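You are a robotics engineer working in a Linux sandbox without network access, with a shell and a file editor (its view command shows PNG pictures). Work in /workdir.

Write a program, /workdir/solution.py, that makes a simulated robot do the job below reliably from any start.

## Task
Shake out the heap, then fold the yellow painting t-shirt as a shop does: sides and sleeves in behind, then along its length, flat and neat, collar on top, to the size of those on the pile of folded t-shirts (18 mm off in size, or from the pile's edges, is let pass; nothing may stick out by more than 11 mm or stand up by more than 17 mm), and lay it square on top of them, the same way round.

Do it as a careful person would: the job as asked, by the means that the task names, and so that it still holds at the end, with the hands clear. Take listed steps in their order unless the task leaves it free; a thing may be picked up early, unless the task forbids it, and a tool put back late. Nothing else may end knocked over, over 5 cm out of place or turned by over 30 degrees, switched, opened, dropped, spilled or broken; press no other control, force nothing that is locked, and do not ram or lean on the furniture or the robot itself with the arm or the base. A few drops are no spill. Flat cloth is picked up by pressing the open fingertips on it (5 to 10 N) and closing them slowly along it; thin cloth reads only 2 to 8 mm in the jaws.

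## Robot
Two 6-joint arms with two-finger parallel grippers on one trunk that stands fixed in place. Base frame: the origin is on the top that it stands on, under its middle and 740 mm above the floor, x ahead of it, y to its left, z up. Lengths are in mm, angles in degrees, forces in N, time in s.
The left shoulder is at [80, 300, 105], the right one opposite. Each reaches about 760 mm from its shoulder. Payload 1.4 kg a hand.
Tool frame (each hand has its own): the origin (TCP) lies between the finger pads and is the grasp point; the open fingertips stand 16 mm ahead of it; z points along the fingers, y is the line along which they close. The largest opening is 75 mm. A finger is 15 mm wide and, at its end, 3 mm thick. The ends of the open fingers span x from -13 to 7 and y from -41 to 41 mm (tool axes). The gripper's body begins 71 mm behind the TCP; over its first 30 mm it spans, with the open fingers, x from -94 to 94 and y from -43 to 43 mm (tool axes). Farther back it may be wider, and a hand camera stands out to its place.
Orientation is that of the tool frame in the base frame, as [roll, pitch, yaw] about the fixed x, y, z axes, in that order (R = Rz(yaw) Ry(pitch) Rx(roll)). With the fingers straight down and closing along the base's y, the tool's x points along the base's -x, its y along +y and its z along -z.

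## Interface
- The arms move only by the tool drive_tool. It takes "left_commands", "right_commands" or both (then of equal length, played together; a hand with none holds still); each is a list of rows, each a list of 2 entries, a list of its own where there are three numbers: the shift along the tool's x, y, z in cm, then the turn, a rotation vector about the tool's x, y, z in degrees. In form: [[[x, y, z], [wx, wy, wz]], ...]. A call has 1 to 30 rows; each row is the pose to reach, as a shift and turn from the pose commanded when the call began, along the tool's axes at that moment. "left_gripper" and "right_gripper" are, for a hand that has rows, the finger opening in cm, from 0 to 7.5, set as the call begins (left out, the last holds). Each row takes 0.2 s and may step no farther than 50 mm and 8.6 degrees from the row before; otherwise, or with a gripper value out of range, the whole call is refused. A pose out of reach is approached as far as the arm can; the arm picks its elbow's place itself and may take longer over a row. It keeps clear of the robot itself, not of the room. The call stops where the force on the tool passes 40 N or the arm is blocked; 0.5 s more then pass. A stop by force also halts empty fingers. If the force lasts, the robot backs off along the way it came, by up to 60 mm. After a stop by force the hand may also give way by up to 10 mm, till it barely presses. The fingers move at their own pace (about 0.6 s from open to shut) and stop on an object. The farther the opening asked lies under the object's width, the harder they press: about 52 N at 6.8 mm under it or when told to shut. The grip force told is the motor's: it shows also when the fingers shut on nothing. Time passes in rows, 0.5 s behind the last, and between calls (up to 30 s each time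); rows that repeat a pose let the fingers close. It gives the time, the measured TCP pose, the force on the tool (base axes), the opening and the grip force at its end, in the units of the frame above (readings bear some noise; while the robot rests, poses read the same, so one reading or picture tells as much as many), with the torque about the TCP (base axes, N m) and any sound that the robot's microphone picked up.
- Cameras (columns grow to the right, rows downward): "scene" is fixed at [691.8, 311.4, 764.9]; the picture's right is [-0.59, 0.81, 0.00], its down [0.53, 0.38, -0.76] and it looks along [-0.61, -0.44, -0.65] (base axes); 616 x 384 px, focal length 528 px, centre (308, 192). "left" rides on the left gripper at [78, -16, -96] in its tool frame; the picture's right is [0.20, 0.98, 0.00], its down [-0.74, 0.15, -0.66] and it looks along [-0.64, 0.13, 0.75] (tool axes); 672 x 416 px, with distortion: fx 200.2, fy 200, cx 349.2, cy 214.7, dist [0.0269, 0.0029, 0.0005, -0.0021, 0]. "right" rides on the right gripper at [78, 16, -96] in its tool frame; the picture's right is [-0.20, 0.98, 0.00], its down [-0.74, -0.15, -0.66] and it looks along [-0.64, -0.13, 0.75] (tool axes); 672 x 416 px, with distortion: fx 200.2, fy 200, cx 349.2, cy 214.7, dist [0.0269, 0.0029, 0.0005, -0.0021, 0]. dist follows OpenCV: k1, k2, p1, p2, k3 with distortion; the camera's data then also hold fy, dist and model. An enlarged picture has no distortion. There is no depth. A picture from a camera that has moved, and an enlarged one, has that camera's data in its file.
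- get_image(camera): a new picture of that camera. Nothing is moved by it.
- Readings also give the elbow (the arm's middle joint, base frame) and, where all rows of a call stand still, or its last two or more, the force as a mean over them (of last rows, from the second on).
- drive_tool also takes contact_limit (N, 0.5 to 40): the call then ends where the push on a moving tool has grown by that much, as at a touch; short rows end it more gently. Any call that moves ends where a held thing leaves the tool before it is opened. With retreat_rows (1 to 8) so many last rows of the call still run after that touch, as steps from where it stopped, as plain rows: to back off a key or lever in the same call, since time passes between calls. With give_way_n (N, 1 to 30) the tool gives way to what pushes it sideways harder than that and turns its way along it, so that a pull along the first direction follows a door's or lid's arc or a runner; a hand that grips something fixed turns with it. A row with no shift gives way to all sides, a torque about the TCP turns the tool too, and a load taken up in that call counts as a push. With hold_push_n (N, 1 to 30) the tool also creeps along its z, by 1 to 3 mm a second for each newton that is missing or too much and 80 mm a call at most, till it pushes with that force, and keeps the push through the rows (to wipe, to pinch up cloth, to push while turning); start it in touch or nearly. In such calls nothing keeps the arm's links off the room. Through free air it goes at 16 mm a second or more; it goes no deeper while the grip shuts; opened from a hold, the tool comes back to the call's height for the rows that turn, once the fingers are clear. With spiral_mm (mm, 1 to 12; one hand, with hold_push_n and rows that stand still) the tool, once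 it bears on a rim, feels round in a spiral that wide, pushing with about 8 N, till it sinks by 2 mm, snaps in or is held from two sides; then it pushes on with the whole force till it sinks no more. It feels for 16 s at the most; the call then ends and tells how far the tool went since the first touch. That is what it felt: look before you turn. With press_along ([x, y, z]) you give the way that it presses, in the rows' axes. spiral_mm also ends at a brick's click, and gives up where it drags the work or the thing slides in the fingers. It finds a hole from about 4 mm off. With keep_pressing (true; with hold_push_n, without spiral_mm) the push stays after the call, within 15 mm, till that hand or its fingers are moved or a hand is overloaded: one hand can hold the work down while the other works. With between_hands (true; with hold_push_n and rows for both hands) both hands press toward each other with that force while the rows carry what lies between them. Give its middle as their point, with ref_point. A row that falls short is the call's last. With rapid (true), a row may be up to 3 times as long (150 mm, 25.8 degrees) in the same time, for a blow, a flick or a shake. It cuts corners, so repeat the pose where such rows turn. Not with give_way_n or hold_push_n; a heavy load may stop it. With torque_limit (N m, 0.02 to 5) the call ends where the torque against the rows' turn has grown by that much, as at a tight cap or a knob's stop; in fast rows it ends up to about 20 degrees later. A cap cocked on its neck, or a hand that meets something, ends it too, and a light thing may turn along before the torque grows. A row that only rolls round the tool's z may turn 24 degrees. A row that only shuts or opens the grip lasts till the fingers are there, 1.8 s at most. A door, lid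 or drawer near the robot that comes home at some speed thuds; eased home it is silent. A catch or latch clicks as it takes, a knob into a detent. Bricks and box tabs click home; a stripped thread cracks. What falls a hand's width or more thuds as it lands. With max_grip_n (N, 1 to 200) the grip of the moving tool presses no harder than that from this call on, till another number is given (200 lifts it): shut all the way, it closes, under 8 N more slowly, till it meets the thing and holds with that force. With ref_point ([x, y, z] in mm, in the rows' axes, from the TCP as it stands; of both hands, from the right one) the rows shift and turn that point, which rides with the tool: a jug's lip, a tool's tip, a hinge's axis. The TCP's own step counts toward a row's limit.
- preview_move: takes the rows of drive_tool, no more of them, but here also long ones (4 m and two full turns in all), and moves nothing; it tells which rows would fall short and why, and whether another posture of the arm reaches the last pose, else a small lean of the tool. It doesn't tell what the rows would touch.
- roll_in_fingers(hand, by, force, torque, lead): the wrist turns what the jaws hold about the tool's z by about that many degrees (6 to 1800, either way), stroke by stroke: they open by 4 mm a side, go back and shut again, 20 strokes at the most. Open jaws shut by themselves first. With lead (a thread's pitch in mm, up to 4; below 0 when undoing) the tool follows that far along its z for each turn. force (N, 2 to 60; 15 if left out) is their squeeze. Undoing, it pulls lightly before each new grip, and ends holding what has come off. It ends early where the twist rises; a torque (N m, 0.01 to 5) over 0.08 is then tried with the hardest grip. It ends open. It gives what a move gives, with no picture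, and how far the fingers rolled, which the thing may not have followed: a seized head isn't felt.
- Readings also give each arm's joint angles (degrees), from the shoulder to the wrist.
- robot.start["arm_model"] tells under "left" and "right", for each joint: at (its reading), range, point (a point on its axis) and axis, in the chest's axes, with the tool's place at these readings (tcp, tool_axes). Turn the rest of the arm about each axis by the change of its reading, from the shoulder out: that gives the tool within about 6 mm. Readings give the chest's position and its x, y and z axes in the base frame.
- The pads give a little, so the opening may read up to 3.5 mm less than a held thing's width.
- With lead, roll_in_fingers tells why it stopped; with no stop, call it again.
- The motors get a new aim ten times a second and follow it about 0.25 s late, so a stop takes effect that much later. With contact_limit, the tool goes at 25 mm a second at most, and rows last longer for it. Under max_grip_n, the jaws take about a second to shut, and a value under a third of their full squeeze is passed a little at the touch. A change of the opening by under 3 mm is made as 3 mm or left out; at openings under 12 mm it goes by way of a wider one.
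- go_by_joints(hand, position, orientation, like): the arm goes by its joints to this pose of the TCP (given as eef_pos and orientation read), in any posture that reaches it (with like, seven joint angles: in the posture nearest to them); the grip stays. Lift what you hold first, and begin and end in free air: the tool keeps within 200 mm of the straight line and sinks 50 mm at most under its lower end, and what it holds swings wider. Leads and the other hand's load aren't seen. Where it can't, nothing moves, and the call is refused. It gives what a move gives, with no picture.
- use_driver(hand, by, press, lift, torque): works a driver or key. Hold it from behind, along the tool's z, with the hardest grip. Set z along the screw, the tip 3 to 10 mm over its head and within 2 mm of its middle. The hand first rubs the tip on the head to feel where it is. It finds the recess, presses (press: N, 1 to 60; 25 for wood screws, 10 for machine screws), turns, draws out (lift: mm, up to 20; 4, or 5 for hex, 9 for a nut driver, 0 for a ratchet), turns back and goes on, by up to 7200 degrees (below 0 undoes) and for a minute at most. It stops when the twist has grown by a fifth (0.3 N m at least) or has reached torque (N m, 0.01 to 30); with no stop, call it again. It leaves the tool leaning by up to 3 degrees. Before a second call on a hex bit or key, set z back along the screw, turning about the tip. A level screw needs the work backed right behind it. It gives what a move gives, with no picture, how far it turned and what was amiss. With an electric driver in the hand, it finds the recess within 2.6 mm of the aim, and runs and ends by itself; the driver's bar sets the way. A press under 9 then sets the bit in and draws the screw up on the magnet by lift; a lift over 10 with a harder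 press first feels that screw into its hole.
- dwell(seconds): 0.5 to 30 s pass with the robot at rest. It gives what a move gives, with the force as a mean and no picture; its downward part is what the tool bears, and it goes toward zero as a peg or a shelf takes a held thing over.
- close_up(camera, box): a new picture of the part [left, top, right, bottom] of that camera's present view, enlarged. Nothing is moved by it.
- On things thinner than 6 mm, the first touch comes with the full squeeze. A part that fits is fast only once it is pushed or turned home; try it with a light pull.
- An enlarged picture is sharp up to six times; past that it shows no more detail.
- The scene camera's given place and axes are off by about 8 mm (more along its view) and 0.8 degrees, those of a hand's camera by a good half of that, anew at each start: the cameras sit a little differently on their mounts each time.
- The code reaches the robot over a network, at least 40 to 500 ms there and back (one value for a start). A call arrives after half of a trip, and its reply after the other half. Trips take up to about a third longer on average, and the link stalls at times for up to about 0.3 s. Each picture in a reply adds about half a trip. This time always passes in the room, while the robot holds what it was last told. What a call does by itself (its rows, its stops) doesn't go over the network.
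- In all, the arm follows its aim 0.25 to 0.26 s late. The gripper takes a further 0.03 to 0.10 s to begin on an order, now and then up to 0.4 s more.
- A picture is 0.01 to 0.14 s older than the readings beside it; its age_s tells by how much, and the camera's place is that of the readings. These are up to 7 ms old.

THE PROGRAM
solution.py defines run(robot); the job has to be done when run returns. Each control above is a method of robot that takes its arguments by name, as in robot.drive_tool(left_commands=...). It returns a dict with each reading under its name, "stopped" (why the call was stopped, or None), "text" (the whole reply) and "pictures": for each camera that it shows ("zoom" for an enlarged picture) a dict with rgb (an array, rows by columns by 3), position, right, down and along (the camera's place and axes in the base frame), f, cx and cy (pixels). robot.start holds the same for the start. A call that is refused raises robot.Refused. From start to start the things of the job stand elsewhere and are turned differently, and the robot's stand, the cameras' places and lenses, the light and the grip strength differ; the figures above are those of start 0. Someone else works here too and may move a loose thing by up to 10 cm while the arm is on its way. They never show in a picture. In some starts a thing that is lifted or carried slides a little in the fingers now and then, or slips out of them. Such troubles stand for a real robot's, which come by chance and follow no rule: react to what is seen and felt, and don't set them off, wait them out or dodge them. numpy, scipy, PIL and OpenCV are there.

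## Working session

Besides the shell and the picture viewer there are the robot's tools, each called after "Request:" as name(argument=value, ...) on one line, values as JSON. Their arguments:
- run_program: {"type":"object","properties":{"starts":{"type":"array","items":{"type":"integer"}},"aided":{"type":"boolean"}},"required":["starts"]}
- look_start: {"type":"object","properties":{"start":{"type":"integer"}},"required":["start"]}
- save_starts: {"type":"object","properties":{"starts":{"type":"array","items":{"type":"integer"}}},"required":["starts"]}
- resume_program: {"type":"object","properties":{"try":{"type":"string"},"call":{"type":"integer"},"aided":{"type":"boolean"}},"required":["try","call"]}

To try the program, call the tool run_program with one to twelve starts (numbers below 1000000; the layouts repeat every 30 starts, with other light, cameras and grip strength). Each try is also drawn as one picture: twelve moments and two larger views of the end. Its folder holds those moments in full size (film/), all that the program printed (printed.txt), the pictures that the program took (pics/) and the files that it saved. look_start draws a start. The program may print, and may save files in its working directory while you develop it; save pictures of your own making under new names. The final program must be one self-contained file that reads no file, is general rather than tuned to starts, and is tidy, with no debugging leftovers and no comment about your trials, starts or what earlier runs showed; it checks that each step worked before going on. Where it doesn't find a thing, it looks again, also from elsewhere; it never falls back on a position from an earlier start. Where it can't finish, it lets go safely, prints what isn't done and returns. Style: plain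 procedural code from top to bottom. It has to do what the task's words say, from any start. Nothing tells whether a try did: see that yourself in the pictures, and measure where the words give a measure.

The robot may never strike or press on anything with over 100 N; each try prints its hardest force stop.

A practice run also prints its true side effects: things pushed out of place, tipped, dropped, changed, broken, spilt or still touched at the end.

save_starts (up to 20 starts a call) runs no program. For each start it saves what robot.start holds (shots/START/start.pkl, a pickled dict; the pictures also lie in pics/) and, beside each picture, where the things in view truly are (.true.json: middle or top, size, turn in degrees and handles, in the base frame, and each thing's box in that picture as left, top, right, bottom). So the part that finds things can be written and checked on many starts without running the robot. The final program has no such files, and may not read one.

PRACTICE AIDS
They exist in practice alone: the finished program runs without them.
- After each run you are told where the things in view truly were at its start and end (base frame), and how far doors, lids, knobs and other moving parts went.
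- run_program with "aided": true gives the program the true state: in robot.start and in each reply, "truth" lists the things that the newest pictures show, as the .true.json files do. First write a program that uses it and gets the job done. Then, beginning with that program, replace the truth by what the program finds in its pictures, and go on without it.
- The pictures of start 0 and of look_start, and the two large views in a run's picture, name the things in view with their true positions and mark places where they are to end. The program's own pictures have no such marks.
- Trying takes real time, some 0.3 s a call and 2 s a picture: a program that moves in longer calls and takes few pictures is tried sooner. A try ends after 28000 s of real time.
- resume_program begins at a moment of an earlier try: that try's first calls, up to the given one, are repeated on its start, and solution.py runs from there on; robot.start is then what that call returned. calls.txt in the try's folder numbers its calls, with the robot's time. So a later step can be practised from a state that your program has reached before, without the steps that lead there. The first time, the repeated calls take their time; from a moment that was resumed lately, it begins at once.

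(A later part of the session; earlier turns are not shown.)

```bash
cd /workdir; cat tools/lib5.py tools/lib6.py
```

```text
# Half of the flat shirt, across and along from the middle of its hem, and its hem corners, cuffs and shoulders.
HALF = np.array([(0, 0), (172, 0), (172, 285), (222, 272), (268, 362), (176, 462), (58, 486), (0, 470)], np.float32)
MARKS = np.array([(172, 0), (-172, 0), (255, 335), (-255, 335), (176, 455), (-176, 455)], float)
# How near a hold by two of these marks (or by any other place, last) comes to a flat shirt.
WORTH = np.array([[0.0, 1.0, 0.5, 0.3, 0.5, 0.3, 0.15],
                  [1.0, 0.0, 0.3, 0.5, 0.3, 0.5, 0.15],
                  [0.5, 0.3, 0.0, 0.7, 0.0, 0.6, 0.2],
                  [0.3, 0.5, 0.7, 0.0, 0.6, 0.0, 0.2],
                  [0.5, 0.3, 0.0, 0.6, 0.0, 0.5, 0.15],
                  [0.3, 0.5, 0.6, 0.0, 0.5, 0.0, 0.15],
                  [0.15, 0.15, 0.2, 0.2, 0.15, 0.15, 0.05]])


def pattern(step, least, most):
    """Places on the flat shirt that lie between least and most from its edge."""
    shape = np.vstack([HALF, HALF[-2:0:-1] * np.float32([-1, 1])])
    grid = np.stack(np.meshgrid(np.arange(-270.0, 271, step), np.arange(0.0, 490, step)), -1).reshape(-1, 2)
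    return grid[[least <= cv2.pointPolygonTest(shape, tuple(p), True) < most for p in grid]]


def hung(points, a, b, span, depth):
    """Where places of the flat shirt come to lie, along and below the line of two grips, when it hangs by a and b."""
    e, length = unit(b - a), np.linalg.norm(b - a)
    along, below = (points - a) @ e, (points - a) @ [-e[1], e[0]]
    beyond = along - np.clip(along, 0, length)
    return np.c_[(along - beyond) * span / length + 0.4 * beyond, depth * np.sqrt(below ** 2 + 0.7 * beyond ** 2)]


def creases(rgb, mask):
    inner = cv2.erode(mask.astype(np.uint8), disc(4))
    return np.minimum(cv2.morphologyEx(np.log(rgb[..., 0] + np.float32(10)), cv2.MORPH_BLACKHAT, disc(3)), 0.3) * inner, inner.astype(np.float32)


def guess_marks(rgb, mask, corners, held):
    """Fits the hanging pattern to a shirt that was laid down from two grips: the likely places of its marks, with weights."""
    start, span = held["left"], np.linalg.norm(held["right"] - held["left"])
    e = unit(held["right"] - start)
    axes = np.array([e, np.sign((mask_points(mask).mean(0) - start) @ [e[1], -e[0]]) * np.array([e[1], -e[0]])])
    grid = np.float32(to_cell(start + np.stack(np.meshgrid(np.arange(-120, 720, 10), np.arange(-10, 550, 10)), -1) @ axes))
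    seen = cv2.remap(mask.astype(np.uint8), grid, None, cv2.INTER_NEAREST)
    seen[0] = 0
    dark, inner = (cv2.GaussianBlur(im, (0, 0), 5) for im in creases(rgb, mask))
    rough = cv2.remap(dark / (inner + 0.05), grid, None, cv2.INTER_LINEAR)
    rough = (rough - rough[seen > 0].mean()) / rough[seen > 0].std() * seen

    def draw(points):
        im = np.zeros(seen.shape, np.uint8)
        im[tuple(np.clip(np.int32(np.round((points + [120, 10]) / 10)), 0, [83, 55]).T[::-1])] = 1
        return cv2.morphologyEx(im, cv2.MORPH_CLOSE, np.ones((3, 3), np.uint8)) > 0

    def distance(im):
        return np.minimum(cv2.distanceTransform(np.uint8(im == 0), cv2.DIST_L2, 3), 6)
    cloth, spots, outside = pattern(10, 2, 999), pattern(27, 4, 40), distance(seen)
    sleeve = np.abs(cloth[:, 0]) > 176
    costs, places = [], []
    for a in spots[spots[:, 0] >= 0]:
        for b in spots[np.abs(np.linalg.norm(spots - a, axis=1) - span) < 62]:
            for depth in (0.7, 0.8, 0.9):
                points, marks = hung(cloth, a, b, span, depth), start + hung(MARKS, a, b, span, depth) @ axes
                body, upper = draw(points[~sleeve]), draw(points[sleeve | (cloth[:, 1] > 330)])
                costs.append(2.5 * outside[body & ~upper].sum() + (outside - 1.2 * rough)[upper].sum() + 1.35 * distance(body | upper)[seen > 0].sum()
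                             + 1.9 * np.minimum(np.linalg.norm(marks[:2, None] - corners, axis=2).min(1), 70).sum()
                             + 0.4 * abs(np.linalg.norm(b - a) - span) + 870 * depth)
                places.append(marks)
    if not costs:
        return np.zeros((0, 6, 2)), np.zeros(0)
    best = np.argsort(costs)[:150]
    weights = np.exp((min(costs) - np.array(costs)[best]) / 100)
    return np.array(places)[best], weights / weights.sum()


def promising_pairs(rgb, mask, held):
    """Pairs of the outline's corners, the best to lift by first: (corner, corner, chance that they are the hem's)."""
    edge = even(outline(mask))
    corners = edge[corner_indices(edge, 9, 35)]
    hull = cv2.approxPolyDP(cv2.convexHull(edge.astype(np.float32)), 12, True)[:, 0]
    corners = np.array(list(corners) + [p for p in hull if not any(np.linalg.norm(p - c) < 40 for c in corners)], float)
    gaps = np.linalg.norm(corners[:, None] - corners, axis=2)
    worth, hem = 0.2 * gaps / 500, 0 * gaps
    if len(held) == 2:
        places, weights = guess_marks(rgb, mask, corners, held)
        away = np.linalg.norm(places[:, None] - corners[:, None], axis=3)
        near = np.exp(-(away / 75) ** 2 - (away - away.min(1, keepdims=True)) / 25)
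        share = np.concatenate([near, np.full(near.shape[:2] + (1,), 0.12)], 2)
        share /= share.sum(2, keepdims=True)
        worth = 0.3 * worth + np.einsum("k,kia,ab,kjb->ij", weights, share, WORTH, share, optimize=True)
        hem = np.einsum("k,ki,kj->ij", weights, share[..., 0], share[..., 1])
        again = np.linalg.norm(corners[:, None] - list(held.values()), axis=2).min(1) < 70
        worth[np.ix_(again, again)] *= 0.3
    bulk = np.sum(np.linalg.norm(mask_points(mask) - corners[:, None], axis=2) < 50, 1) * CELL ** 2
    sharp = np.clip(1.5 - bulk / 3500, 0.4, 1)
    worth = worth * np.outer(sharp, sharp)
    for i, j in zip(*np.nonzero(np.triu(np.abs(gaps - 330) < 50))):
        if like_hem(mask, corners[i], corners[j]):
            worth[i, j] += 0.6
            hem[i, j] += 0.55
    order = sorted(zip(*np.nonzero(np.triu(gaps > 230))), key=lambda ij: -worth[ij])
    return [(corners[i], corners[j], hem[i, j] + hem[j, i]) for i, j in order]


# ---------------------------------------------------------------- shaking out

def shake_by_one(mask):
    """Shakes the shirt out by a place that stands far out from its middle and was not held last."""
    edge = outline(mask)
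    score = np.linalg.norm(edge - mask_points(mask).mean(0), axis=1)
    for held in S["held"].values():
        score -= 1000 * (np.linalg.norm(edge - held, axis=1) < 80)
    for k in np.argsort(-score)[::5]:
        p, jaw = grip_at(mask, edge[k], 24 + 12 * (S["misses"] % 4))
        for h in (HANDS if p[1] > -40 else HANDS[::-1]):
            yaw = hand_yaw(h, p, jaw)
            if can_pinch(h, p, yaw) is not None:
                stand_aside(other(h))
                if pinch({h: (p, upright(h, p, yaw))}, width=46):
                    S["misses"] = 0
                    hang_out(h)
                else:
                    S["misses"] += 1
                    let_go([h])
                return


def corner_toward(mask, p, direction, reach):
    """Of the outline near p, the place that stands out farthest in that direction."""
    edge = even(outline(mask))
    return edge[np.argmax(edge @ unit(direction) - 10 * np.maximum(np.linalg.norm(edge - p, axis=1) - reach, 0))]


def grips_on(mask, a, b, hem_chance, either=True):
    """Grips at two corners, the first for the left hand unless either hand may take it."""
    orders = [(a, b)] if not either else [(a, b), (b, a)] if a[1] > b[1] else [(b, a), (a, b)]
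    for left, right in orders:
        grips = (hem_chance > 0.3 and hem_grips(mask, left, right)) or two_grips(mask, left, right)
        if grips:
            return grips
    return None


def shift_for(mask, a, b, either):
    """The shortest slide after which the hands can take two corners together: (hand, where to press, shift)."""
    inner, y = mask_points(cv2.erode(mask.astype(np.uint8), disc(12))), mask_points(mask)[:, 1]
    shifts = sorted((np.array([dx, dy]) for dx in (0, -35, -70) for dy in (0, -45, 45, -90, 90, -135, 135, -180, 180)), key=np.linalg.norm)
    for shift in shifts[1:] if len(inner) else []:
        if (shift[1] > 0 and y.max() + shift[1] > S["pile_edge"] - 15) or (shift[1] < 0 and y.min() + shift[1] < -420):
            continue
        if two_grips(mask, a, b, shift) or (either and two_grips(mask, b, a, shift)):
            shift = shift + 20 * unit(shift)
            for p in inner[np.argsort(np.linalg.norm(inner - (a + b) / 2 - 150 * unit(shift), axis=1))[:3000:150]]:
                h = "left" if p[1] + shift[1] / 2 > 0 else "right"
                if all(can_pinch(h, q, hand_yaw(h, p + shift, 0)) is not None for q in (p, p + shift)):
                    return h, p, shift
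    return None


def take_pair(mask, a, b, hem_chance, either=True):
    """Grips at two corners, if need be after sliding the shirt to where the hands have room; gives its outline as well."""
    for attempt in range(3):
        grips = grips_on(mask, a, b, hem_chance, either)
        plan = not grips and attempt < 2 and shift_for(mask, a, b, either)
        if not plan:
            return mask, grips
        h, p, shift = plan
        log("shift", p.round(), shift.round())  #dev
        stand_aside(other(h))
        slide(h, p, shift)
        S["held"] = {hand: place + shift for hand, place in S["held"].items()}
        middle = (a + b) / 2
        outward = unit(middle - mask_points(mask).mean(0))
        mask = look()[1]
        a, b = (corner_toward(mask, c + shift, outward + unit(c - middle), 60) for c in (a, b))


def flaw_of(rgb, mask, frame):
    """How far the shirt is from lying flat with both sleeves out; under 1 it is fit to be folded."""
    u, v = in_frame(cells(), frame)
    halves = [np.ptp(u[mask & (np.abs(v - at) < 5)]) / 2 for at in (60, 120, 180, 220)]
    sleeves = [(s * u[mask & (v > 230)]).max() - frame[2] for s in (1, -1)]
    short = min(458, 572 - frame[0][0]) - v[mask].max()
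    dark, inner = creases(rgb, mask)
    rough = 100 * np.mean(dark[(inner > 0) & (np.abs(u) < 140) & (v > 40) & (v < 400)] > 0.07)
    flaws = [(174 - min(halves)) / 12, (max(halves[:3]) - 176) / 10, 22 / max(min(sleeves), 1), short / 13, rough / 1.1, abs(heading(frame[1][1])) / 10]
    log("flaws", np.int32(halves), np.int32(sleeves), "x0", round(frame[0][0]), round(v[mask].max()), round(rough, 1), round(heading(frame[1][1])), np.round(flaws, 1))  #dev
    return max(flaws)


def cuffs(mask, frame):
    edge = even(outline(mask))
    u, v = in_frame(edge, frame)
    return [edge[np.argmax(side * u + 0.35 * v - 1000 * ((v < 250) | (edge[:, 0] > 535)))] for side in (1, -1)]


def flatten(laid):
    """Shakes the shirt out until it lies flat on its front, its hem toward the robot; gives its outline and frame."""
    tries = 0
    while S["last"]["clock"] < TIME_LIMIT:
        S["name"] = laid  #dev
        for poses in (OVERVIEW, CLOSE, LEFTWARD):
            rgb, mask = look(poses)
            if area(mask) > 5000:
                break
        else:
            return None
        grips, hem_chance, by = None, 0, "corners"
        frame = shirt_frame(mask, S["held"]["left"], S["held"]["right"]) if laid == "in" else None
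        if frame and frame[2] > 145 and in_frame(mask_points(mask), frame)[1].max() > 340:
            tries = 0
            log("paint", paint_area(rgb, mask))  #dev
            if paint_area(rgb, mask) > 120:
                # Hung by one side and then by the hem, it comes to lie on its other face.
                corner, by = corner_toward(mask, S["held"]["left"], frame[1][0] - frame[1][1], 60), "side"
                for at in (340, 370, 300, 260):
                    grips = grips or two_grips(mask, corner, frame[0] + [frame[2] + 10, at] @ frame[1])
            elif flaw_of(rgb, mask, frame) < 1 + 0.15 * S["polished"]:
                return mask, frame
            else:
                S["polished"] += 1
                (mask, grips), by = take_pair(mask, *cuffs(mask, frame), 0), "top"
        elif laid == "side":
            far, hem_chance = S["held"]["left"], 1
            mask, grips = take_pair(mask, corner_toward(mask, far - [290, 0], [-1, 0.8], 110), corner_toward(mask, far, [1, 1], 60), 1, False)
        elif laid == "top":
            points, hem_chance = mask_points(mask), 0.6
            mask, grips = take_pair(mask, *[corner_toward(mask, points.mean(0), [-1, 0.7 * s], 400) for s in (1, -1)], hem_chance)
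        elif area(mask) > 30000:
            for n, (a, b, hem_chance) in enumerate(promising_pairs(rgb, mask, S["held"])[:12]):
                if n == 0 and tries > (9 if hem_chance > 0.3 else 6):
                    break
                if n == 0 and len(S["held"]) == 2:
                    mask, grips = take_pair(mask, a, b, hem_chance)
                else:
                    grips = grips_on(mask, a, b, hem_chance)
                if grips:
                    break
        tries += 1
        if not grips:
            shake_by_one(mask)
            laid, tries = "one", 0
            continue
        log("grips", round(hem_chance, 2), {h: (np.int32(g[0]).tolist(), round(g[1])) for h, g in grips.items()})  #dev
        result = spread_out(grips, hem_chance, by)
        if result != "missed":
            laid = by if result == "out" else result
    return None
```

```bash
cd /workdir; cat tools/lib7.py; cat tools/dev.py
```

```text
# ---------------------------------------------------------------- folding

HEM_X = 62
FULLER = 3.5  # the lower layers of a folded shirt reach this much past the outline of its top


def turn_over(h, p, jaw, shift):
    """Pinches the cloth's edge at p and turns it over in an arc that ends shift farther on."""
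    yaw = hand_yaw(h, p + shift / 2, jaw)
    start = upright(h, p, yaw)
    if not pinch({h: (p, start)}, width=34):
        let_go([h])
        return False
    onward, radius = unit(shift), np.linalg.norm(shift) / 2
    end = easy_lean(h, np.r_[p + shift, 16], yaw, -25 * onward)
    arc = [{h: (np.r_[p + shift * (1 - np.cos(a)) / 2, 16 * a / np.pi + 0.75 * radius * np.sin(a)], between((p, start), (p, end), a / np.pi)[1])}
           for a in np.linspace(0, np.pi, 9)[1:]]
    arrived = move(*arc, step=25, swing=7, tag="arc")
    if not arrived:
        let_go([h])
        return True
    still([h], 1, grip=24, tag="open")
    move({h: (np.r_[p + shift + 28 * onward, 22], end)}, {h: (np.r_[p + shift + 40 * onward, 90], end)}, step=35, tag="off")
    return True


def flip_in(h, frame, out, at, fold, rise=0):
    """Turns the edge that lies at (out, at) inward over a fold that far from the shirt's middle."""
    origin, (across, along) = frame[:2]
    outward = across if h == "left" else -across
    stand_aside(other(h))
    for bite in (6, 13, 20):
        log("flip", h, "out", round(out), "at", round(at), "fold", round(fold), "bite", bite)  #dev
        if turn_over(h, origin + (out - bite) * outward + at * along, heading(across), 2 * (fold - out + bite) * outward + rise * along):
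            return True
    return False


def centre_line(mask, frame):
    """The frame from the hem along the middle of the waist, the cuffs and the collar, and the length up to the collar's points."""
    edge = even(outline(mask), 2)
    u, v = in_frame(edge, frame)
    hem, middle = np.median(v[(np.abs(u) < 60) & (v < 200)]), 0
    for _ in range(2):
        collar = [np.argmax(v - 1000 * (np.abs(u - middle - s * 58) > 42)) for s in (1, -1)]
        middle = u[collar].mean()
    at = [hem + 80, hem + 220, hem + 350, v[collar].mean()]
    sides = np.array([[side_at(u, v, s, place, reach) for s in (1, -1)] for place, reach in zip(at, (6, 6, 80))])
    middles = np.r_[sides @ [0.5, -0.5] * (sides.sum(1) < [228, 290, 999]), middle]
    slope, offset = np.polyfit(at, middles, 1)
    return frame[0] + [offset + slope * hem, hem] @ frame[1], axes_along(heading(frame[1][1] + slope * frame[1][0])), at[-1] - hem


def fold_body(mask, frame, fold):
    """Turns in the body's sides and draws the shirt clear of the table's edge; gives the new outline and frame, and whether it went well."""
    u, v = in_frame(even(outline(mask), 2), frame)
    for h, s in zip(HANDS, (1, -1)):
        flip_in(h, frame, side_at(u, v, s, 36), 36, fold)
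    origin, axes = frame[:2]
    h = "right" if origin[1] > -20 else "left"
    stand_aside(other(h))
    slide(h, origin + 70 * axes[1], (HEM_X - origin[0]) * axes[1])
    for attempt in range(2):
        S["name"] = "body"  #dev
        mask = look(z=8)[1]
        frame = centre_line(mask, frame)
        u, v = in_frame(even(outline(mask), 2), frame)
        out = {h: (side_at(u, v, s, 65, 65), s) for h, s in zip(HANDS, (1, -1))}
        sprung = [h for h in HANDS if out[h][0] > fold + 20]
        log("body", np.int32(frame[0]), round(heading(frame[1][1])), "len", round(frame[2]), [[round(side_at(u, v, s, at)) for at in range(10, 260, 40)] for s in (1, -1)], sprung)  #dev
        if frame[2] < 445 - 3 * S["polished"] or (sprung and attempt):
            return mask, frame, False
        if not sprung:
            return mask, frame, True
        for h in sprung:
            at = np.clip(v[np.argmax(out[h][1] * u - 1000 * (v > 110))], 35, 90)
            flip_in(h, frame, side_at(u, v, out[h][1], at), at, fold - 6)


def fold_sleeves(mask, frame, half_width):
    """Turns in both sleeves, the second so as to make up the width; gives the new outline."""
    fold = half_width
    for h, s in zip(HANDS, (1, -1)):
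        for attempt in range(2):
            edge = even(outline(mask), 2)
            u, v = in_frame(edge, frame)
            k = np.argmax(np.where((v > 250) & (v < 430) & (edge[:, 0] < 532), s * u + 0.2 * (v - 330), -999))
            if s * u[k] < 150:
                break
            flip_in(h, frame, s * u[k], v[k], fold + 5, 15)
            S["name"] = "sleeve" if h == "left" else "sides"  #dev
            mask = look(OVERVIEW if h == "left" else CLOSE, 13)[1]
        u, v = in_frame(even(outline(mask), 2), frame)
        reached = [side_at(u, v, s, at) for at in range(240, 421, 30)]
        log("sleeve", h, round(fold), np.int32(reached))  #dev
        fold = np.clip(2 * half_width - np.mean(reached), half_width - 7, half_width + 7)
    return mask


def standing_out(mask, box):
    """How far the outline stands out over the box's sides and over its ends."""
    return np.abs(in_frame(outline(mask), box)).max(1) - box[2]


def upper_box(mask, frame):
    """The box round that half of the narrowed shirt which comes to lie on top."""
    return fit_box(mask & (in_frame(cells(), frame)[1] > 205))


def shoulder_grips(mask, box):
    centre, axes, half = box
    u, v = in_frame(even(outline(mask), 2), box)
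    at = min(half[1] - 45, 525 - centre[0])
    grips = {h: (centre + [s * (side_at(u, v, s, at) - 8), at] @ axes, heading(axes[0])) for h, s in zip(HANDS, (1, -1))}
    return grips if room_for(grips) else None


def fold_length(mask, box, wanted):
    """Takes the narrowed shirt by its shoulders, draws it up and away, and lays the collar end back over the hem."""
    centre, (across, along), half = box
    u, v = in_frame(even(outline(mask), 2), box)
    hem = np.median(v[(np.abs(u) < 60) & (v < -150)])
    length, apart = half[1] - hem, np.clip(half[0] - 17, 78, 92)
    lower = hem + np.arange(30, 241, 30)
    slope, offset = np.polyfit(lower, [(side_at(u, v, 1, at) - side_at(u, v, -1, at)) / 2 for at in lower], 1)

    def hands(x, z, lean, run=(1, 0)):
        """Both hands on the shoulders, leaning apart so that they have room; run is the way that the cloth runs into them.

        Once the shoulders are lifted, the hands keep to the middle line of the half that stays on the table."""
        lifted = 1 - max(run[0], 0)
        start, (side, ahead) = centre + lifted * offset * across, axes_along(heading(along + lifted * slope * across))
        middle = start + (x - start[0]) / ahead[0] * ahead
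        return {h: (np.r_[middle + s * apart * side + s * skew * run[0] * ahead, z + s * skew * run[1]],
                    leaning(heading(ahead) - 90 * s, lean * ahead - 26 * s * side)) for h, s in zip(HANDS, (1, -1))}
    for bite in (10, 18, 26):
        left, right = (max(side_at(v, u, 1, s * (half[0] - 12), 5), side_at(v, u, 1, s * (apart - 10), 5) - 16) - bite for s in (1, -1))
        held, skew = (left + right) / 2, (left - right) / 2
        x = (centre + held * along)[0]
        if len(pinch({h: (p[:2], R) for h, (p, R) in hands(x, 0, 0).items()}, 2, 40)) == 2:
            break
        let_go(HANDS)
    else:
        return False
    top, reach, held = 222, 585, held - hem
    end = reach + top - 121 + 2 * (length - held - wanted)
    log("length", round(length), "held", round(held), "skew", round(skew), "end", round(end), "lower", round(offset), round(np.degrees(slope), 1))  #dev
    ok = move(hands(x + 3, 40, 8), hands(reach - 15, 130, 20, (0.5, 0.8)), hands(reach, top, 28, (0, 1)), step=28, hold=1, tag="raise")
    ok = ok and move(hands(end + top - 15, top, 28, (0, 1)), hands(end + 0.65 * top, 0.8 * top, 28, (-0.4, 0.9)),
                     hands(end + 0.3 * top, 0.45 * top, 28, (-0.9, 0.4)), hands(end + 15, 55, 28, (-1, 0)), hands(end, 28, 28, (-1, 0)), step=28, tag="over")
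    if not ok:
        let_go(HANDS)
        return False
    still(HANDS, 1, grip=24, tag="open")
    move(hands(end - 28, 30, 25), hands(end - 32, 100, 15), step=35, tag="off")
    return True


# ---------------------------------------------------------------- the pile

def photo_from(place, points, weights):
    """A picture from the left hand with its camera at that place, turned so as to see the points as well as it can."""
    pic = S["mount"]
    angles = np.stack(np.meshgrid(np.arange(-20, 61, 10), np.arange(114, 155, 8), np.arange(-130, -59, 10)), -1).reshape(-1, 3)
    R = Rot.from_euler("ZYZ", angles, degrees=True).as_matrix()
    q, margin = ik("left", place - R @ pic["position"], R)
    u, v = project(pic, (points - place) @ R + pic["position"])
    hidden = cv2.dilate(np.pad(pic["blocked"][1:-1, 1:-1], 1, constant_values=True).astype(np.uint8), disc(12))
    seen = hidden[np.clip(v, 0, 415).astype(int), np.clip(u, 0, 671).astype(int)] == 0
    score = (seen - np.hypot(u - pic["cx"], v - pic["cy"]) / 1500) @ weights / weights.sum() - 10 * (margin < 5) - 10 * (np.abs(q[:, 0] + 20) > 50)
    swing_to({"left": q[np.argmax(score)]}, grip=75, hold=2, tag="pile")
    return photo("left")


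def pile_photos(box):
    """Two pictures from right above opposite corners of the pile, so that each of its sides is seen edge-on."""
    centre, axes, half = box
    steps = np.stack(np.meshgrid(*[np.linspace(-1, 1, 7)] * 2), -1).reshape(-1, 2)
    points = np.c_[centre + (steps * (half + 20)) @ axes, np.full(len(steps), PILE_TOP)]
    places = [centre + s * (half - 5) @ axes for s in (-1, 1)]
    while base_distance("left", places[0]) < 195:
        places[0] = places[0] + 5 * axes[1]
    return [photo_from(np.r_[p, 400], points, 0.25 + ((s * steps).max(1) > 0.6)) for p, s in zip(places, (-1, 1))]


def footprint(pics, is_it, z):
    """The outline of a thing of one colour whose underside lies at that height."""
    yes, no = np.zeros(SHAPE, bool), np.zeros(SHAPE, bool)
    for pic in pics:
        rgb, free = plan_view(pic, z)
        own = fill(cv2.morphologyEx(np.uint8(is_it(rgb.astype(float)) & free), cv2.MORPH_CLOSE, disc(2)))
        yes, no = yes | own, no | (free & ~own)
    mask = fill(yes & ~no)
    if not mask.any():
        return mask
    hull = cv2.fillConvexPoly(np.zeros(SHAPE, np.uint8), cv2.convexHull(np.int32(np.argwhere(mask)[:, ::-1])), 1)
    return fill((hull > 0) & ~no)


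def corner_reach(mask, box):
    """How far the outline reaches, across and along, near each of the box's corners."""
    u, v = in_frame(even(outline(mask), 2), box)
    return np.array([(side_at(u, v, su, sv * (box[2][1] - 48), 14), side_at(v, u, sv, su * (box[2][0] - 45), 14)) for su, sv in CORNERS])


CORNERS = np.array([(1, 1), (-1, 1), (1, -1), (-1, -1)])


def find_pile():
    """Measures the top shirt of the pile, first where it was seen last, else all over the table's left half."""
    stand_aside("right")
    boxes = [S["pile"]] if "pile" in S else []
    boxes += [(np.array([340., y]), axes_along(0), np.array([110., 120])) for y in (400, 560, 250)]
    for attempt in range(6):
        if not boxes:
            break
        box = boxes.pop(0)
        pics = pile_photos(box)
        mask = footprint(pics, is_red, PILE_TOP - 12)
        if area(mask) < 8000:
            continue
        found = fit_box(mask)
        dev_pile(pics, found)  #dev
        if np.linalg.norm(found[0] - box[0]) < 30 and area(mask) > 35000:
            S.update(pile=found, pile_seen_from=box, pile_reach=corner_reach(mask, found))
            S["pile_edge"] = found[0][1] - found[2] @ np.abs(found[1][:, 1])
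            return True
        boxes.insert(0, (found[0], found[1], box[2]))
    return False


# ---------------------------------------------------------------- laying it on the pile

GRIP_AT = -42  # the folded shirt is carried by its sides, this far along from its middle


def skew_of(h):
    """How far from square the hand comes at the shirt's side, so that over the pile the arms have room and reach."""
    angle = heading(S["pile"][1][1])
    return np.clip(25 - angle, 10, 35) if h == "left" else np.clip(6 - 1.2 * angle, -15, 30)


def edge_hold(h, p, outward, lean):
    """The hand with its jaws round an edge, leaning outward by lean, or as near to that as its arm can at p."""
    for s in np.linspace(0, 1, 21):
        if h == "left":
            back, tilt = way(heading(outward) + skew_of(h)), lean * (1 - s)
        else:
            back, tilt = way(heading(outward) + skew_of(h) - 40 * s), lean + min(1.5 * s, 1) * (86 - lean)
        R = leaning(heading(back) + (90 if h == "right" else -90), -tilt * back)
        if ik(h, p - TIP * R[:, 2], tool_error(h, joints(h)).T @ R)[1] > 8:
            break
    return R


def scoop(mask, box):
    """Slips one finger of each hand under a side of the folded shirt and shuts the jaws on all its layers."""
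    centre, axes, _ = box
    u, v = in_frame(even(outline(mask), 2), box)
    floor, lean, width, depth = dict.fromkeys(HANDS, 0), 55, 42, 26

    def at(out, z, opening=width):
        stations = {}
        for h, s in zip(HANDS, (1, -1)):
            lower_tip = np.r_[centre + [s * (side_at(u, v, s, GRIP_AT, 15) + out), GRIP_AT] @ axes, z + floor[h]]
            R = edge_hold(h, lower_tip, s * axes[0], lean)
            stations[h] = (lower_tip + (opening / 2 + 2) * R[:, 1] * np.sign(R[2, 1]), R)
        return stations
    if not swing_to(at(14, 70), grip=width, hold=1, tag="over"):
        return False
    make_up_for_drift(HANDS)
    snap("over", box)  #dev
    step_through(*[at(14, z) for z in (30, 10, 3, -2, -5)], tag="feel")
    floor = {h: fingertips(h)[2] - at(0, 0)[h][0][2] for h in HANDS}
    log("floor", floor)  #dev
    step_through(at(14, 4), *[at(out, 3) for out in np.linspace(6, -depth, 5)], tag="scoop")
    snap("scooped", box)  #dev
    step_through(*[at(-depth, 1, opening) for opening in np.linspace(width, 12, 6)[1:]], grip=0, max_grip_n=45, tag="shut")
    if all(holds(h) for h in HANDS):
        return True
    step_through(at(-depth, 4), at(14, 6), at(14, 70), grip=width, tag="back")
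    return False


def carry(box):
    """Lifts the folded shirt over the pile and lays it down there, from its fold toward its collar."""
    centre, axes, _ = S["pile"]
    places = {h: in_frame(fingertips(h), box) for h in HANDS}
    log("carry", {h: p.round().tolist() for h, p in places.items()}, "size", 2 * box[2].round())  #dev

    def at(share, z, beyond, back=0):
        frame = axes_along(heading(box[1][1]) + share * (heading(axes[1]) - heading(box[1][1])))
        middle = box[0] + share * (centre - box[0])
        stations = {}
        for h, s, lean in zip(HANDS, (1, -1), (55, 55 + 13 * share)):
            p = middle + (places[h] + [3 * s, beyond]) @ frame + back * way(heading(s * frame[0]) + skew_of(h))
            R = edge_hold(h, np.r_[p, z], s * frame[0], lean)
            # The flatter a hand lies, the sooner its thick lower finger would rest on the pile.
            stations[h] = (np.r_[p, max(z, min(z, 68) + 1.1 * (np.degrees(np.arccos(min(-R[2, 2], 1))) - 67))], R)
        return stations
    far = 105
    while far > 65 and base_distance("right", at(1, 198, far)["right"][0]) > 766:
        far -= 5
    legs = [([at(0, 60, 0), at(0.05, 130, 10), at(0.2, 198, 30)], 28),
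            ([at(share, 198, 30 + (far - 30) * share) for share in np.linspace(0.3, 1, 8)], 30),
            ([at(1, 176, far), at(1, 155, 68), at(1, 125, 36)], 15),
            ([at(1, 95, 14), at(1, 70, 3), at(1, 56, 0)], 15)]
    for stations, step in legs:
        move(*stations, step=step, tag="carry")
        snap("carry", S["pile"])  #dev
        if not all(holds(h) for h in HANDS):
            return False
        make_up_for_drift(HANDS)
    log("placed", {h: (in_frame(fingertips(h), S["pile"]) - places[h]).round().tolist() for h in HANDS}, "far", far)  #dev
    step_through(at(1, 61, 0), at(1, 65, 0), grip=26, tag="open")
    move(at(1, 69, 0, 13), at(1, 82, 0, 40), at(1, 135, 0, 55), step=25, tag="off")
    stand_aside("right")
    return True


def look_on_pile():
    """The outline of the shirt on the pile, and by how much it reaches past the pile near each corner."""
    pics = pile_photos(S["pile_seen_from"])
    mask = footprint(pics, is_yellow, PILE_TOP + 6)
    errors = corner_reach(mask, S["pile"]) - S["pile_reach"] if area(mask) > 5000 else np.full((4, 2), -999)
    dev_on_pile(pics, mask, errors)  #dev
    return mask, errors


def pat(box):
    """Presses the folded shirt down along its fold, over its sleeves and at its shoulders."""
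    centre, axes, half = box
    places = [(-1, 1), (0, 1), (1, 1), (1, 0.4), (0, 0.3), (-1, 0.4), (-1, -0.2), (0, -0.2), (1, -0.3), (0.8, -0.9), (-0.8, -0.9)]
    stations = []
    for p in centre + (places * (half - [42, 24])) @ axes:
        R = upright("left", p, hand_yaw("left", p, heading(axes[0])))
        if not stations:
            swing_to({"left": (np.r_[p, PILE_TOP + 85], R)}, grip=40, tag="over")
        stations = [{"left": (np.r_[p, PILE_TOP + z], R)} for z in (58, 58, 28, 12, 5, 3, 3, 22, 58)]
        step_through(*stations, tag="pat")
        tr()  #dev


def misfit_on_pile():
    """Pats the shirt flat and gives how far it then is from lying square and neat on the pile; under 1 is fine."""
    S["name"] = "laid"  #dev
    mask, errors = look_on_pile()
    if np.abs(errors).max() < 40:
        pat(fit_box(mask))
        S["name"] = "patted"  #dev
        mask, errors = look_on_pile()
    if np.abs(errors).max() >= 40:
        return 9
    box = fit_box(mask)
    return max(np.abs(errors).max() / 17, 2 * np.abs(box[2] - S["pile"][2] - FULLER).max() / 16, standing_out(mask, box).max() / 11)


def take_off():
    """Takes the shirt off the pile again by a shoulder and lays it out on the table."""
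    stand_aside("right")
    inner = mask_points(cv2.erode(np.uint8(look_on_pile()[0]), disc(17)))
    if len(inner):
        p = inner[np.argmin(np.linalg.norm(inner - S["pile"][0] + S["pile"][2] @ S["pile"][1], axis=1))]
        R = upright("left", p, hand_yaw("left", p, 0))
        for z in (4, 0):
            if pinch({"left": (p, R)}, z):
                move({"left": (np.r_[p, 300], R)}, tag="up")
                hang_out("left")
                return
            let_go(["left"])


# ---------------------------------------------------------------- the job

def lay_anew(grips):
    """Shakes the folds out again by grips on the shirt's top, and tells how it then lies."""
    laid = spread_out(grips, 0, "top") if grips else "heap"
    return "top" if laid == "out" else laid


def fold(mask, frame, leeway):
    """Folds the flat shirt; tells how it then lies, "folded" if all went well."""
    half = S["pile"][2] + FULLER
    mask, frame, ok = fold_body(mask, frame, half[0] - 5)
    if not ok:
        S["polished"] += 1
        return lay_anew(take_pair(mask, *cuffs(mask, frame), 0)[1])
    mask = fold_sleeves(mask, frame, half[0] - 4)
    box = upper_box(mask, frame)
    log("STRIP", np.int32(box[0]), round(heading(box[1][1])), np.int32(2 * box[2]), standing_out(mask, box).round())  #dev
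    if abs(2 * box[2][0] + 8 - 2 * half[0]) > 16 * leeway or standing_out(mask, box)[0] > 25 * leeway:
        return lay_anew(shoulder_grips(mask, box))
    return "folded" if fold_length(mask, box, 2 * half[1] - 6) else "heap"


def lay_on_pile(leeway):
    """Checks the folded shirt and carries it onto the pile; tells whether it got there."""
    if not find_pile():
        return False
    for attempt in range(3):
        S["name"] = "length"  #dev
        rgb, mask = look(CLOSE, 15)
        box = fit_box(mask)
        log("PACKET", np.int32(box[0]), round(heading(box[1][1])), np.int32(2 * box[2]), standing_out(mask, box).round(), paint_area(rgb, mask))  #dev
        if 2 * np.abs(box[2] - S["pile"][2] - FULLER).max() > 17 * leeway or standing_out(mask, box).max() > 13 * leeway:
            return False
        if scoop(mask, box):
            return carry(box)
    return False


def put_down():
    """Lays whatever the hands still hold out on the table and lets go."""
    settle(HANDS)
    holding = [h for h in HANDS if holds(h) and S["last"][h + "_finger_force"] > 5]
    if holding:
        let_go([other(holding[0])])
        hang_out(holding[0])
    else:
        let_go(HANDS)


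def run(robot):
    begin(robot)
    set_up_cameras()
    if not find_pile():
        print("Not done: the pile of folded t-shirts was not found.")
        return
    laid = "heap"
    while S["last"]["clock"] < TIME_LIMIT:
        leeway = 1.4
        try:
            flat = flatten(laid)
            if not flat:
                break
            laid = fold(*flat, leeway)
            if laid != "folded":
                continue
            laid, S["held"], S["polished"] = "heap", {}, 0
            if not lay_on_pile(leeway):
                put_down()
                continue
            misfit = misfit_on_pile()
            log("RESULT", misfit, S["last"]["clock"])  #dev
            if misfit < 1:
                break
            take_off()
            laid = "one"
        except (robot.Refused, ValueError, TypeError, IndexError):
            import traceback  #dev
            log(traceback.format_exc())  #dev
            put_down()
            laid = "heap"
    log("END", S["last"]["clock"], time.strftime("%X"))  #dev


import time, pickle, os


def log(*a):
    with open("log.txt", "a") as f:
        print(*a, file=f)


def start_no():
    return int(os.getcwd().split("start")[-1].split("_")[0])


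def dev_begin(robot):
    S.update(t0=time.time(), name="x")
    if "arm_model" not in robot.start:
        robot.start["arm_model"] = pickle.load(open("/workdir/shots/%d/start.pkl" % (start_no() % 30), "rb"))["arm_model"]


def show(tag=""):
    r = S["last"]
    s = "%s t=%.1f/%.0f" % (tag, r["clock"], time.time() - S["t0"])
    for h in HANDS:
        p, R = pose(h)
        if np.abs(p - S.get("p" + h, 0)).max() > .8 or abs(r[h + "_opening"] - S.get("o" + h, 0)) > .8:
            s += " | %s %s e%s/%.0f tilt%.0f F%s o%.1f g%.0f" % (h[0], p.round().astype(int), (S["cmd"][h][0] - p).round().astype(int), np.degrees(np.linalg.norm(rotvec(S["cmd"][h][1].T @ R))), np.degrees(np.arccos(-R[2, 2])), np.round(r[h + "_ft_force"]).astype(int), r[h + "_opening"], r[h + "_finger_force"])
        S["p" + h], S["o" + h] = p, r[h + "_opening"]
    s += " c%.0f" % clearance({h: joints(h) for h in HANDS})
    log(s, "STOP " + str(r["stopped"]) if r["stopped"] else "")
    extra = [l for l in r["text"].splitlines() if not l.startswith(("stops so far", "left_", "right_", "left joints", "right joints", "clock", "chest", "truth"))]
    if extra:
        log("     NOTE", " ".join(extra)[:300])


def truth(name="yellow"):
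    t = [x for x in S["last"].get("truth") or [] if name in x["name"]]
    return t[0] if t else None


def tr():
    t = truth()
    if t is not None:
        log("   T", np.int32(t["own_corners"]).tolist(), np.int32(t["neck"]).tolist(), t["lies_open"], t["top_z"])


def keep(name, thing):
    S["n"] = S.get("n", 0) + 1
    pickle.dump(thing, open("%02d_%s.pkl" % (S["n"], name), "wb"))


def zoom_at(pic, box, z=15):
    h = pic["cam"]
    x, y = np.meshgrid(box[:2], box[2:])
    u, v = project(pic, np.c_[x.ravel(), y.ravel(), [z] * 4])
    rect = [int(max(u.min(), 0)), int(max(v.min(), 0)), int(min(u.max(), 672)), int(min(v.max(), 416))]
    return correct(h, prepare(h, S["robot"].close_up(camera=h, box=rect)["pictures"]["zoom"]), False)


def dev_look(pics, z):
    name = S["name"]
    rgb, mask = merge(pics, z)
    keep(name, (pics, S["last"].get("truth"), dict(S["held"])))
    if name in ("sides", "length") and hasattr(S["robot"], "__dict__") and not S.get("dry"):
        box = (50, 580, -190, 110) if name == "sides" else (180, 520, -200, 120)
        pickle.dump(([zoom_at(p, box) for p in pics], box, z, pics), open("%02d_st_%s.pkl" % (S["n"], name), "wb"))
    cv2.imwrite("%02d_%s.png" % (S["n"], name), rgb[20:350, 150:550, ::-1])
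    log("VIEW", S["n"], name, "area %.2f" % (area(mask) / 175000), "t", S["last"]["clock"])
    tr()


def dev_pile(pics, box):
    t = truth("red")
    keep("pile", (pics, S["last"].get("truth"), box))
    log("PILE", box[0].round(), round(heading(box[1][1]), 1), 2 * box[2].round(1), "true", t and (t["centre"], t["yaw"] - 90))


def dev_on_pile(pics, mask, errors):
    keep(S["name"], (pics, S["last"].get("truth"), S["pile"], S["pile_reach"]))
    c = S["pile"][0]
    rgb, free = plan_view(pics[0], 58)
    box = (c + (CORNERS[[0, 1, 3, 2]] * S["pile"][2]) @ S["pile"][1])
    cv2.polylines(rgb, [np.int32(np.round(to_cell(box)))], True, (0, 0, 255), 1)
    if area(mask) > 5000:
        cv2.polylines(rgb, [np.int32(to_cell(outline(mask)))], True, (255, 255, 255), 1)
        b = fit_box(mask)
        log("ONPILE", S["name"], np.int32(errors).tolist(), "size", np.int32(2 * b[2]), "off", np.int32(in_frame(b[0], S["pile"])), round(heading(b[1][1]) - heading(S["pile"][1][1]), 1), "out", standing_out(mask, b).round())
    cv2.imwrite("%02d_%s.png" % (S["n"], S["name"]), cv2.getRectSubPix(rgb[..., ::-1].copy(), (220, 181), tuple(map(float, to_cell(c)))))
    tr()
    t, r = truth(), truth("red")
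    if t and r:
        log("   TC", np.int32(in_frame(np.array(t["corners"]), (np.array(r["centre"][:2]), axes_along(r["yaw"] - 90))).T).tolist(), "red", r["centre"], r["yaw"] - 90, "top", t["top_z"])


def snap(name, box):
    if not S.get("dry"):
        pics = [photo(h) for h in HANDS]
        S["k"] = S.get("k", 0) + 1
        cv2.imwrite("snap%d_%s.jpg" % (S["k"], name), np.hstack([p["rgb"] for p in pics])[..., ::-1])
        pickle.dump((pics, S["last"].get("truth"), box, {h: fingertips(h) for h in HANDS}), open("snap%d_%s.pk" % (S["k"], name), "wb"))
```

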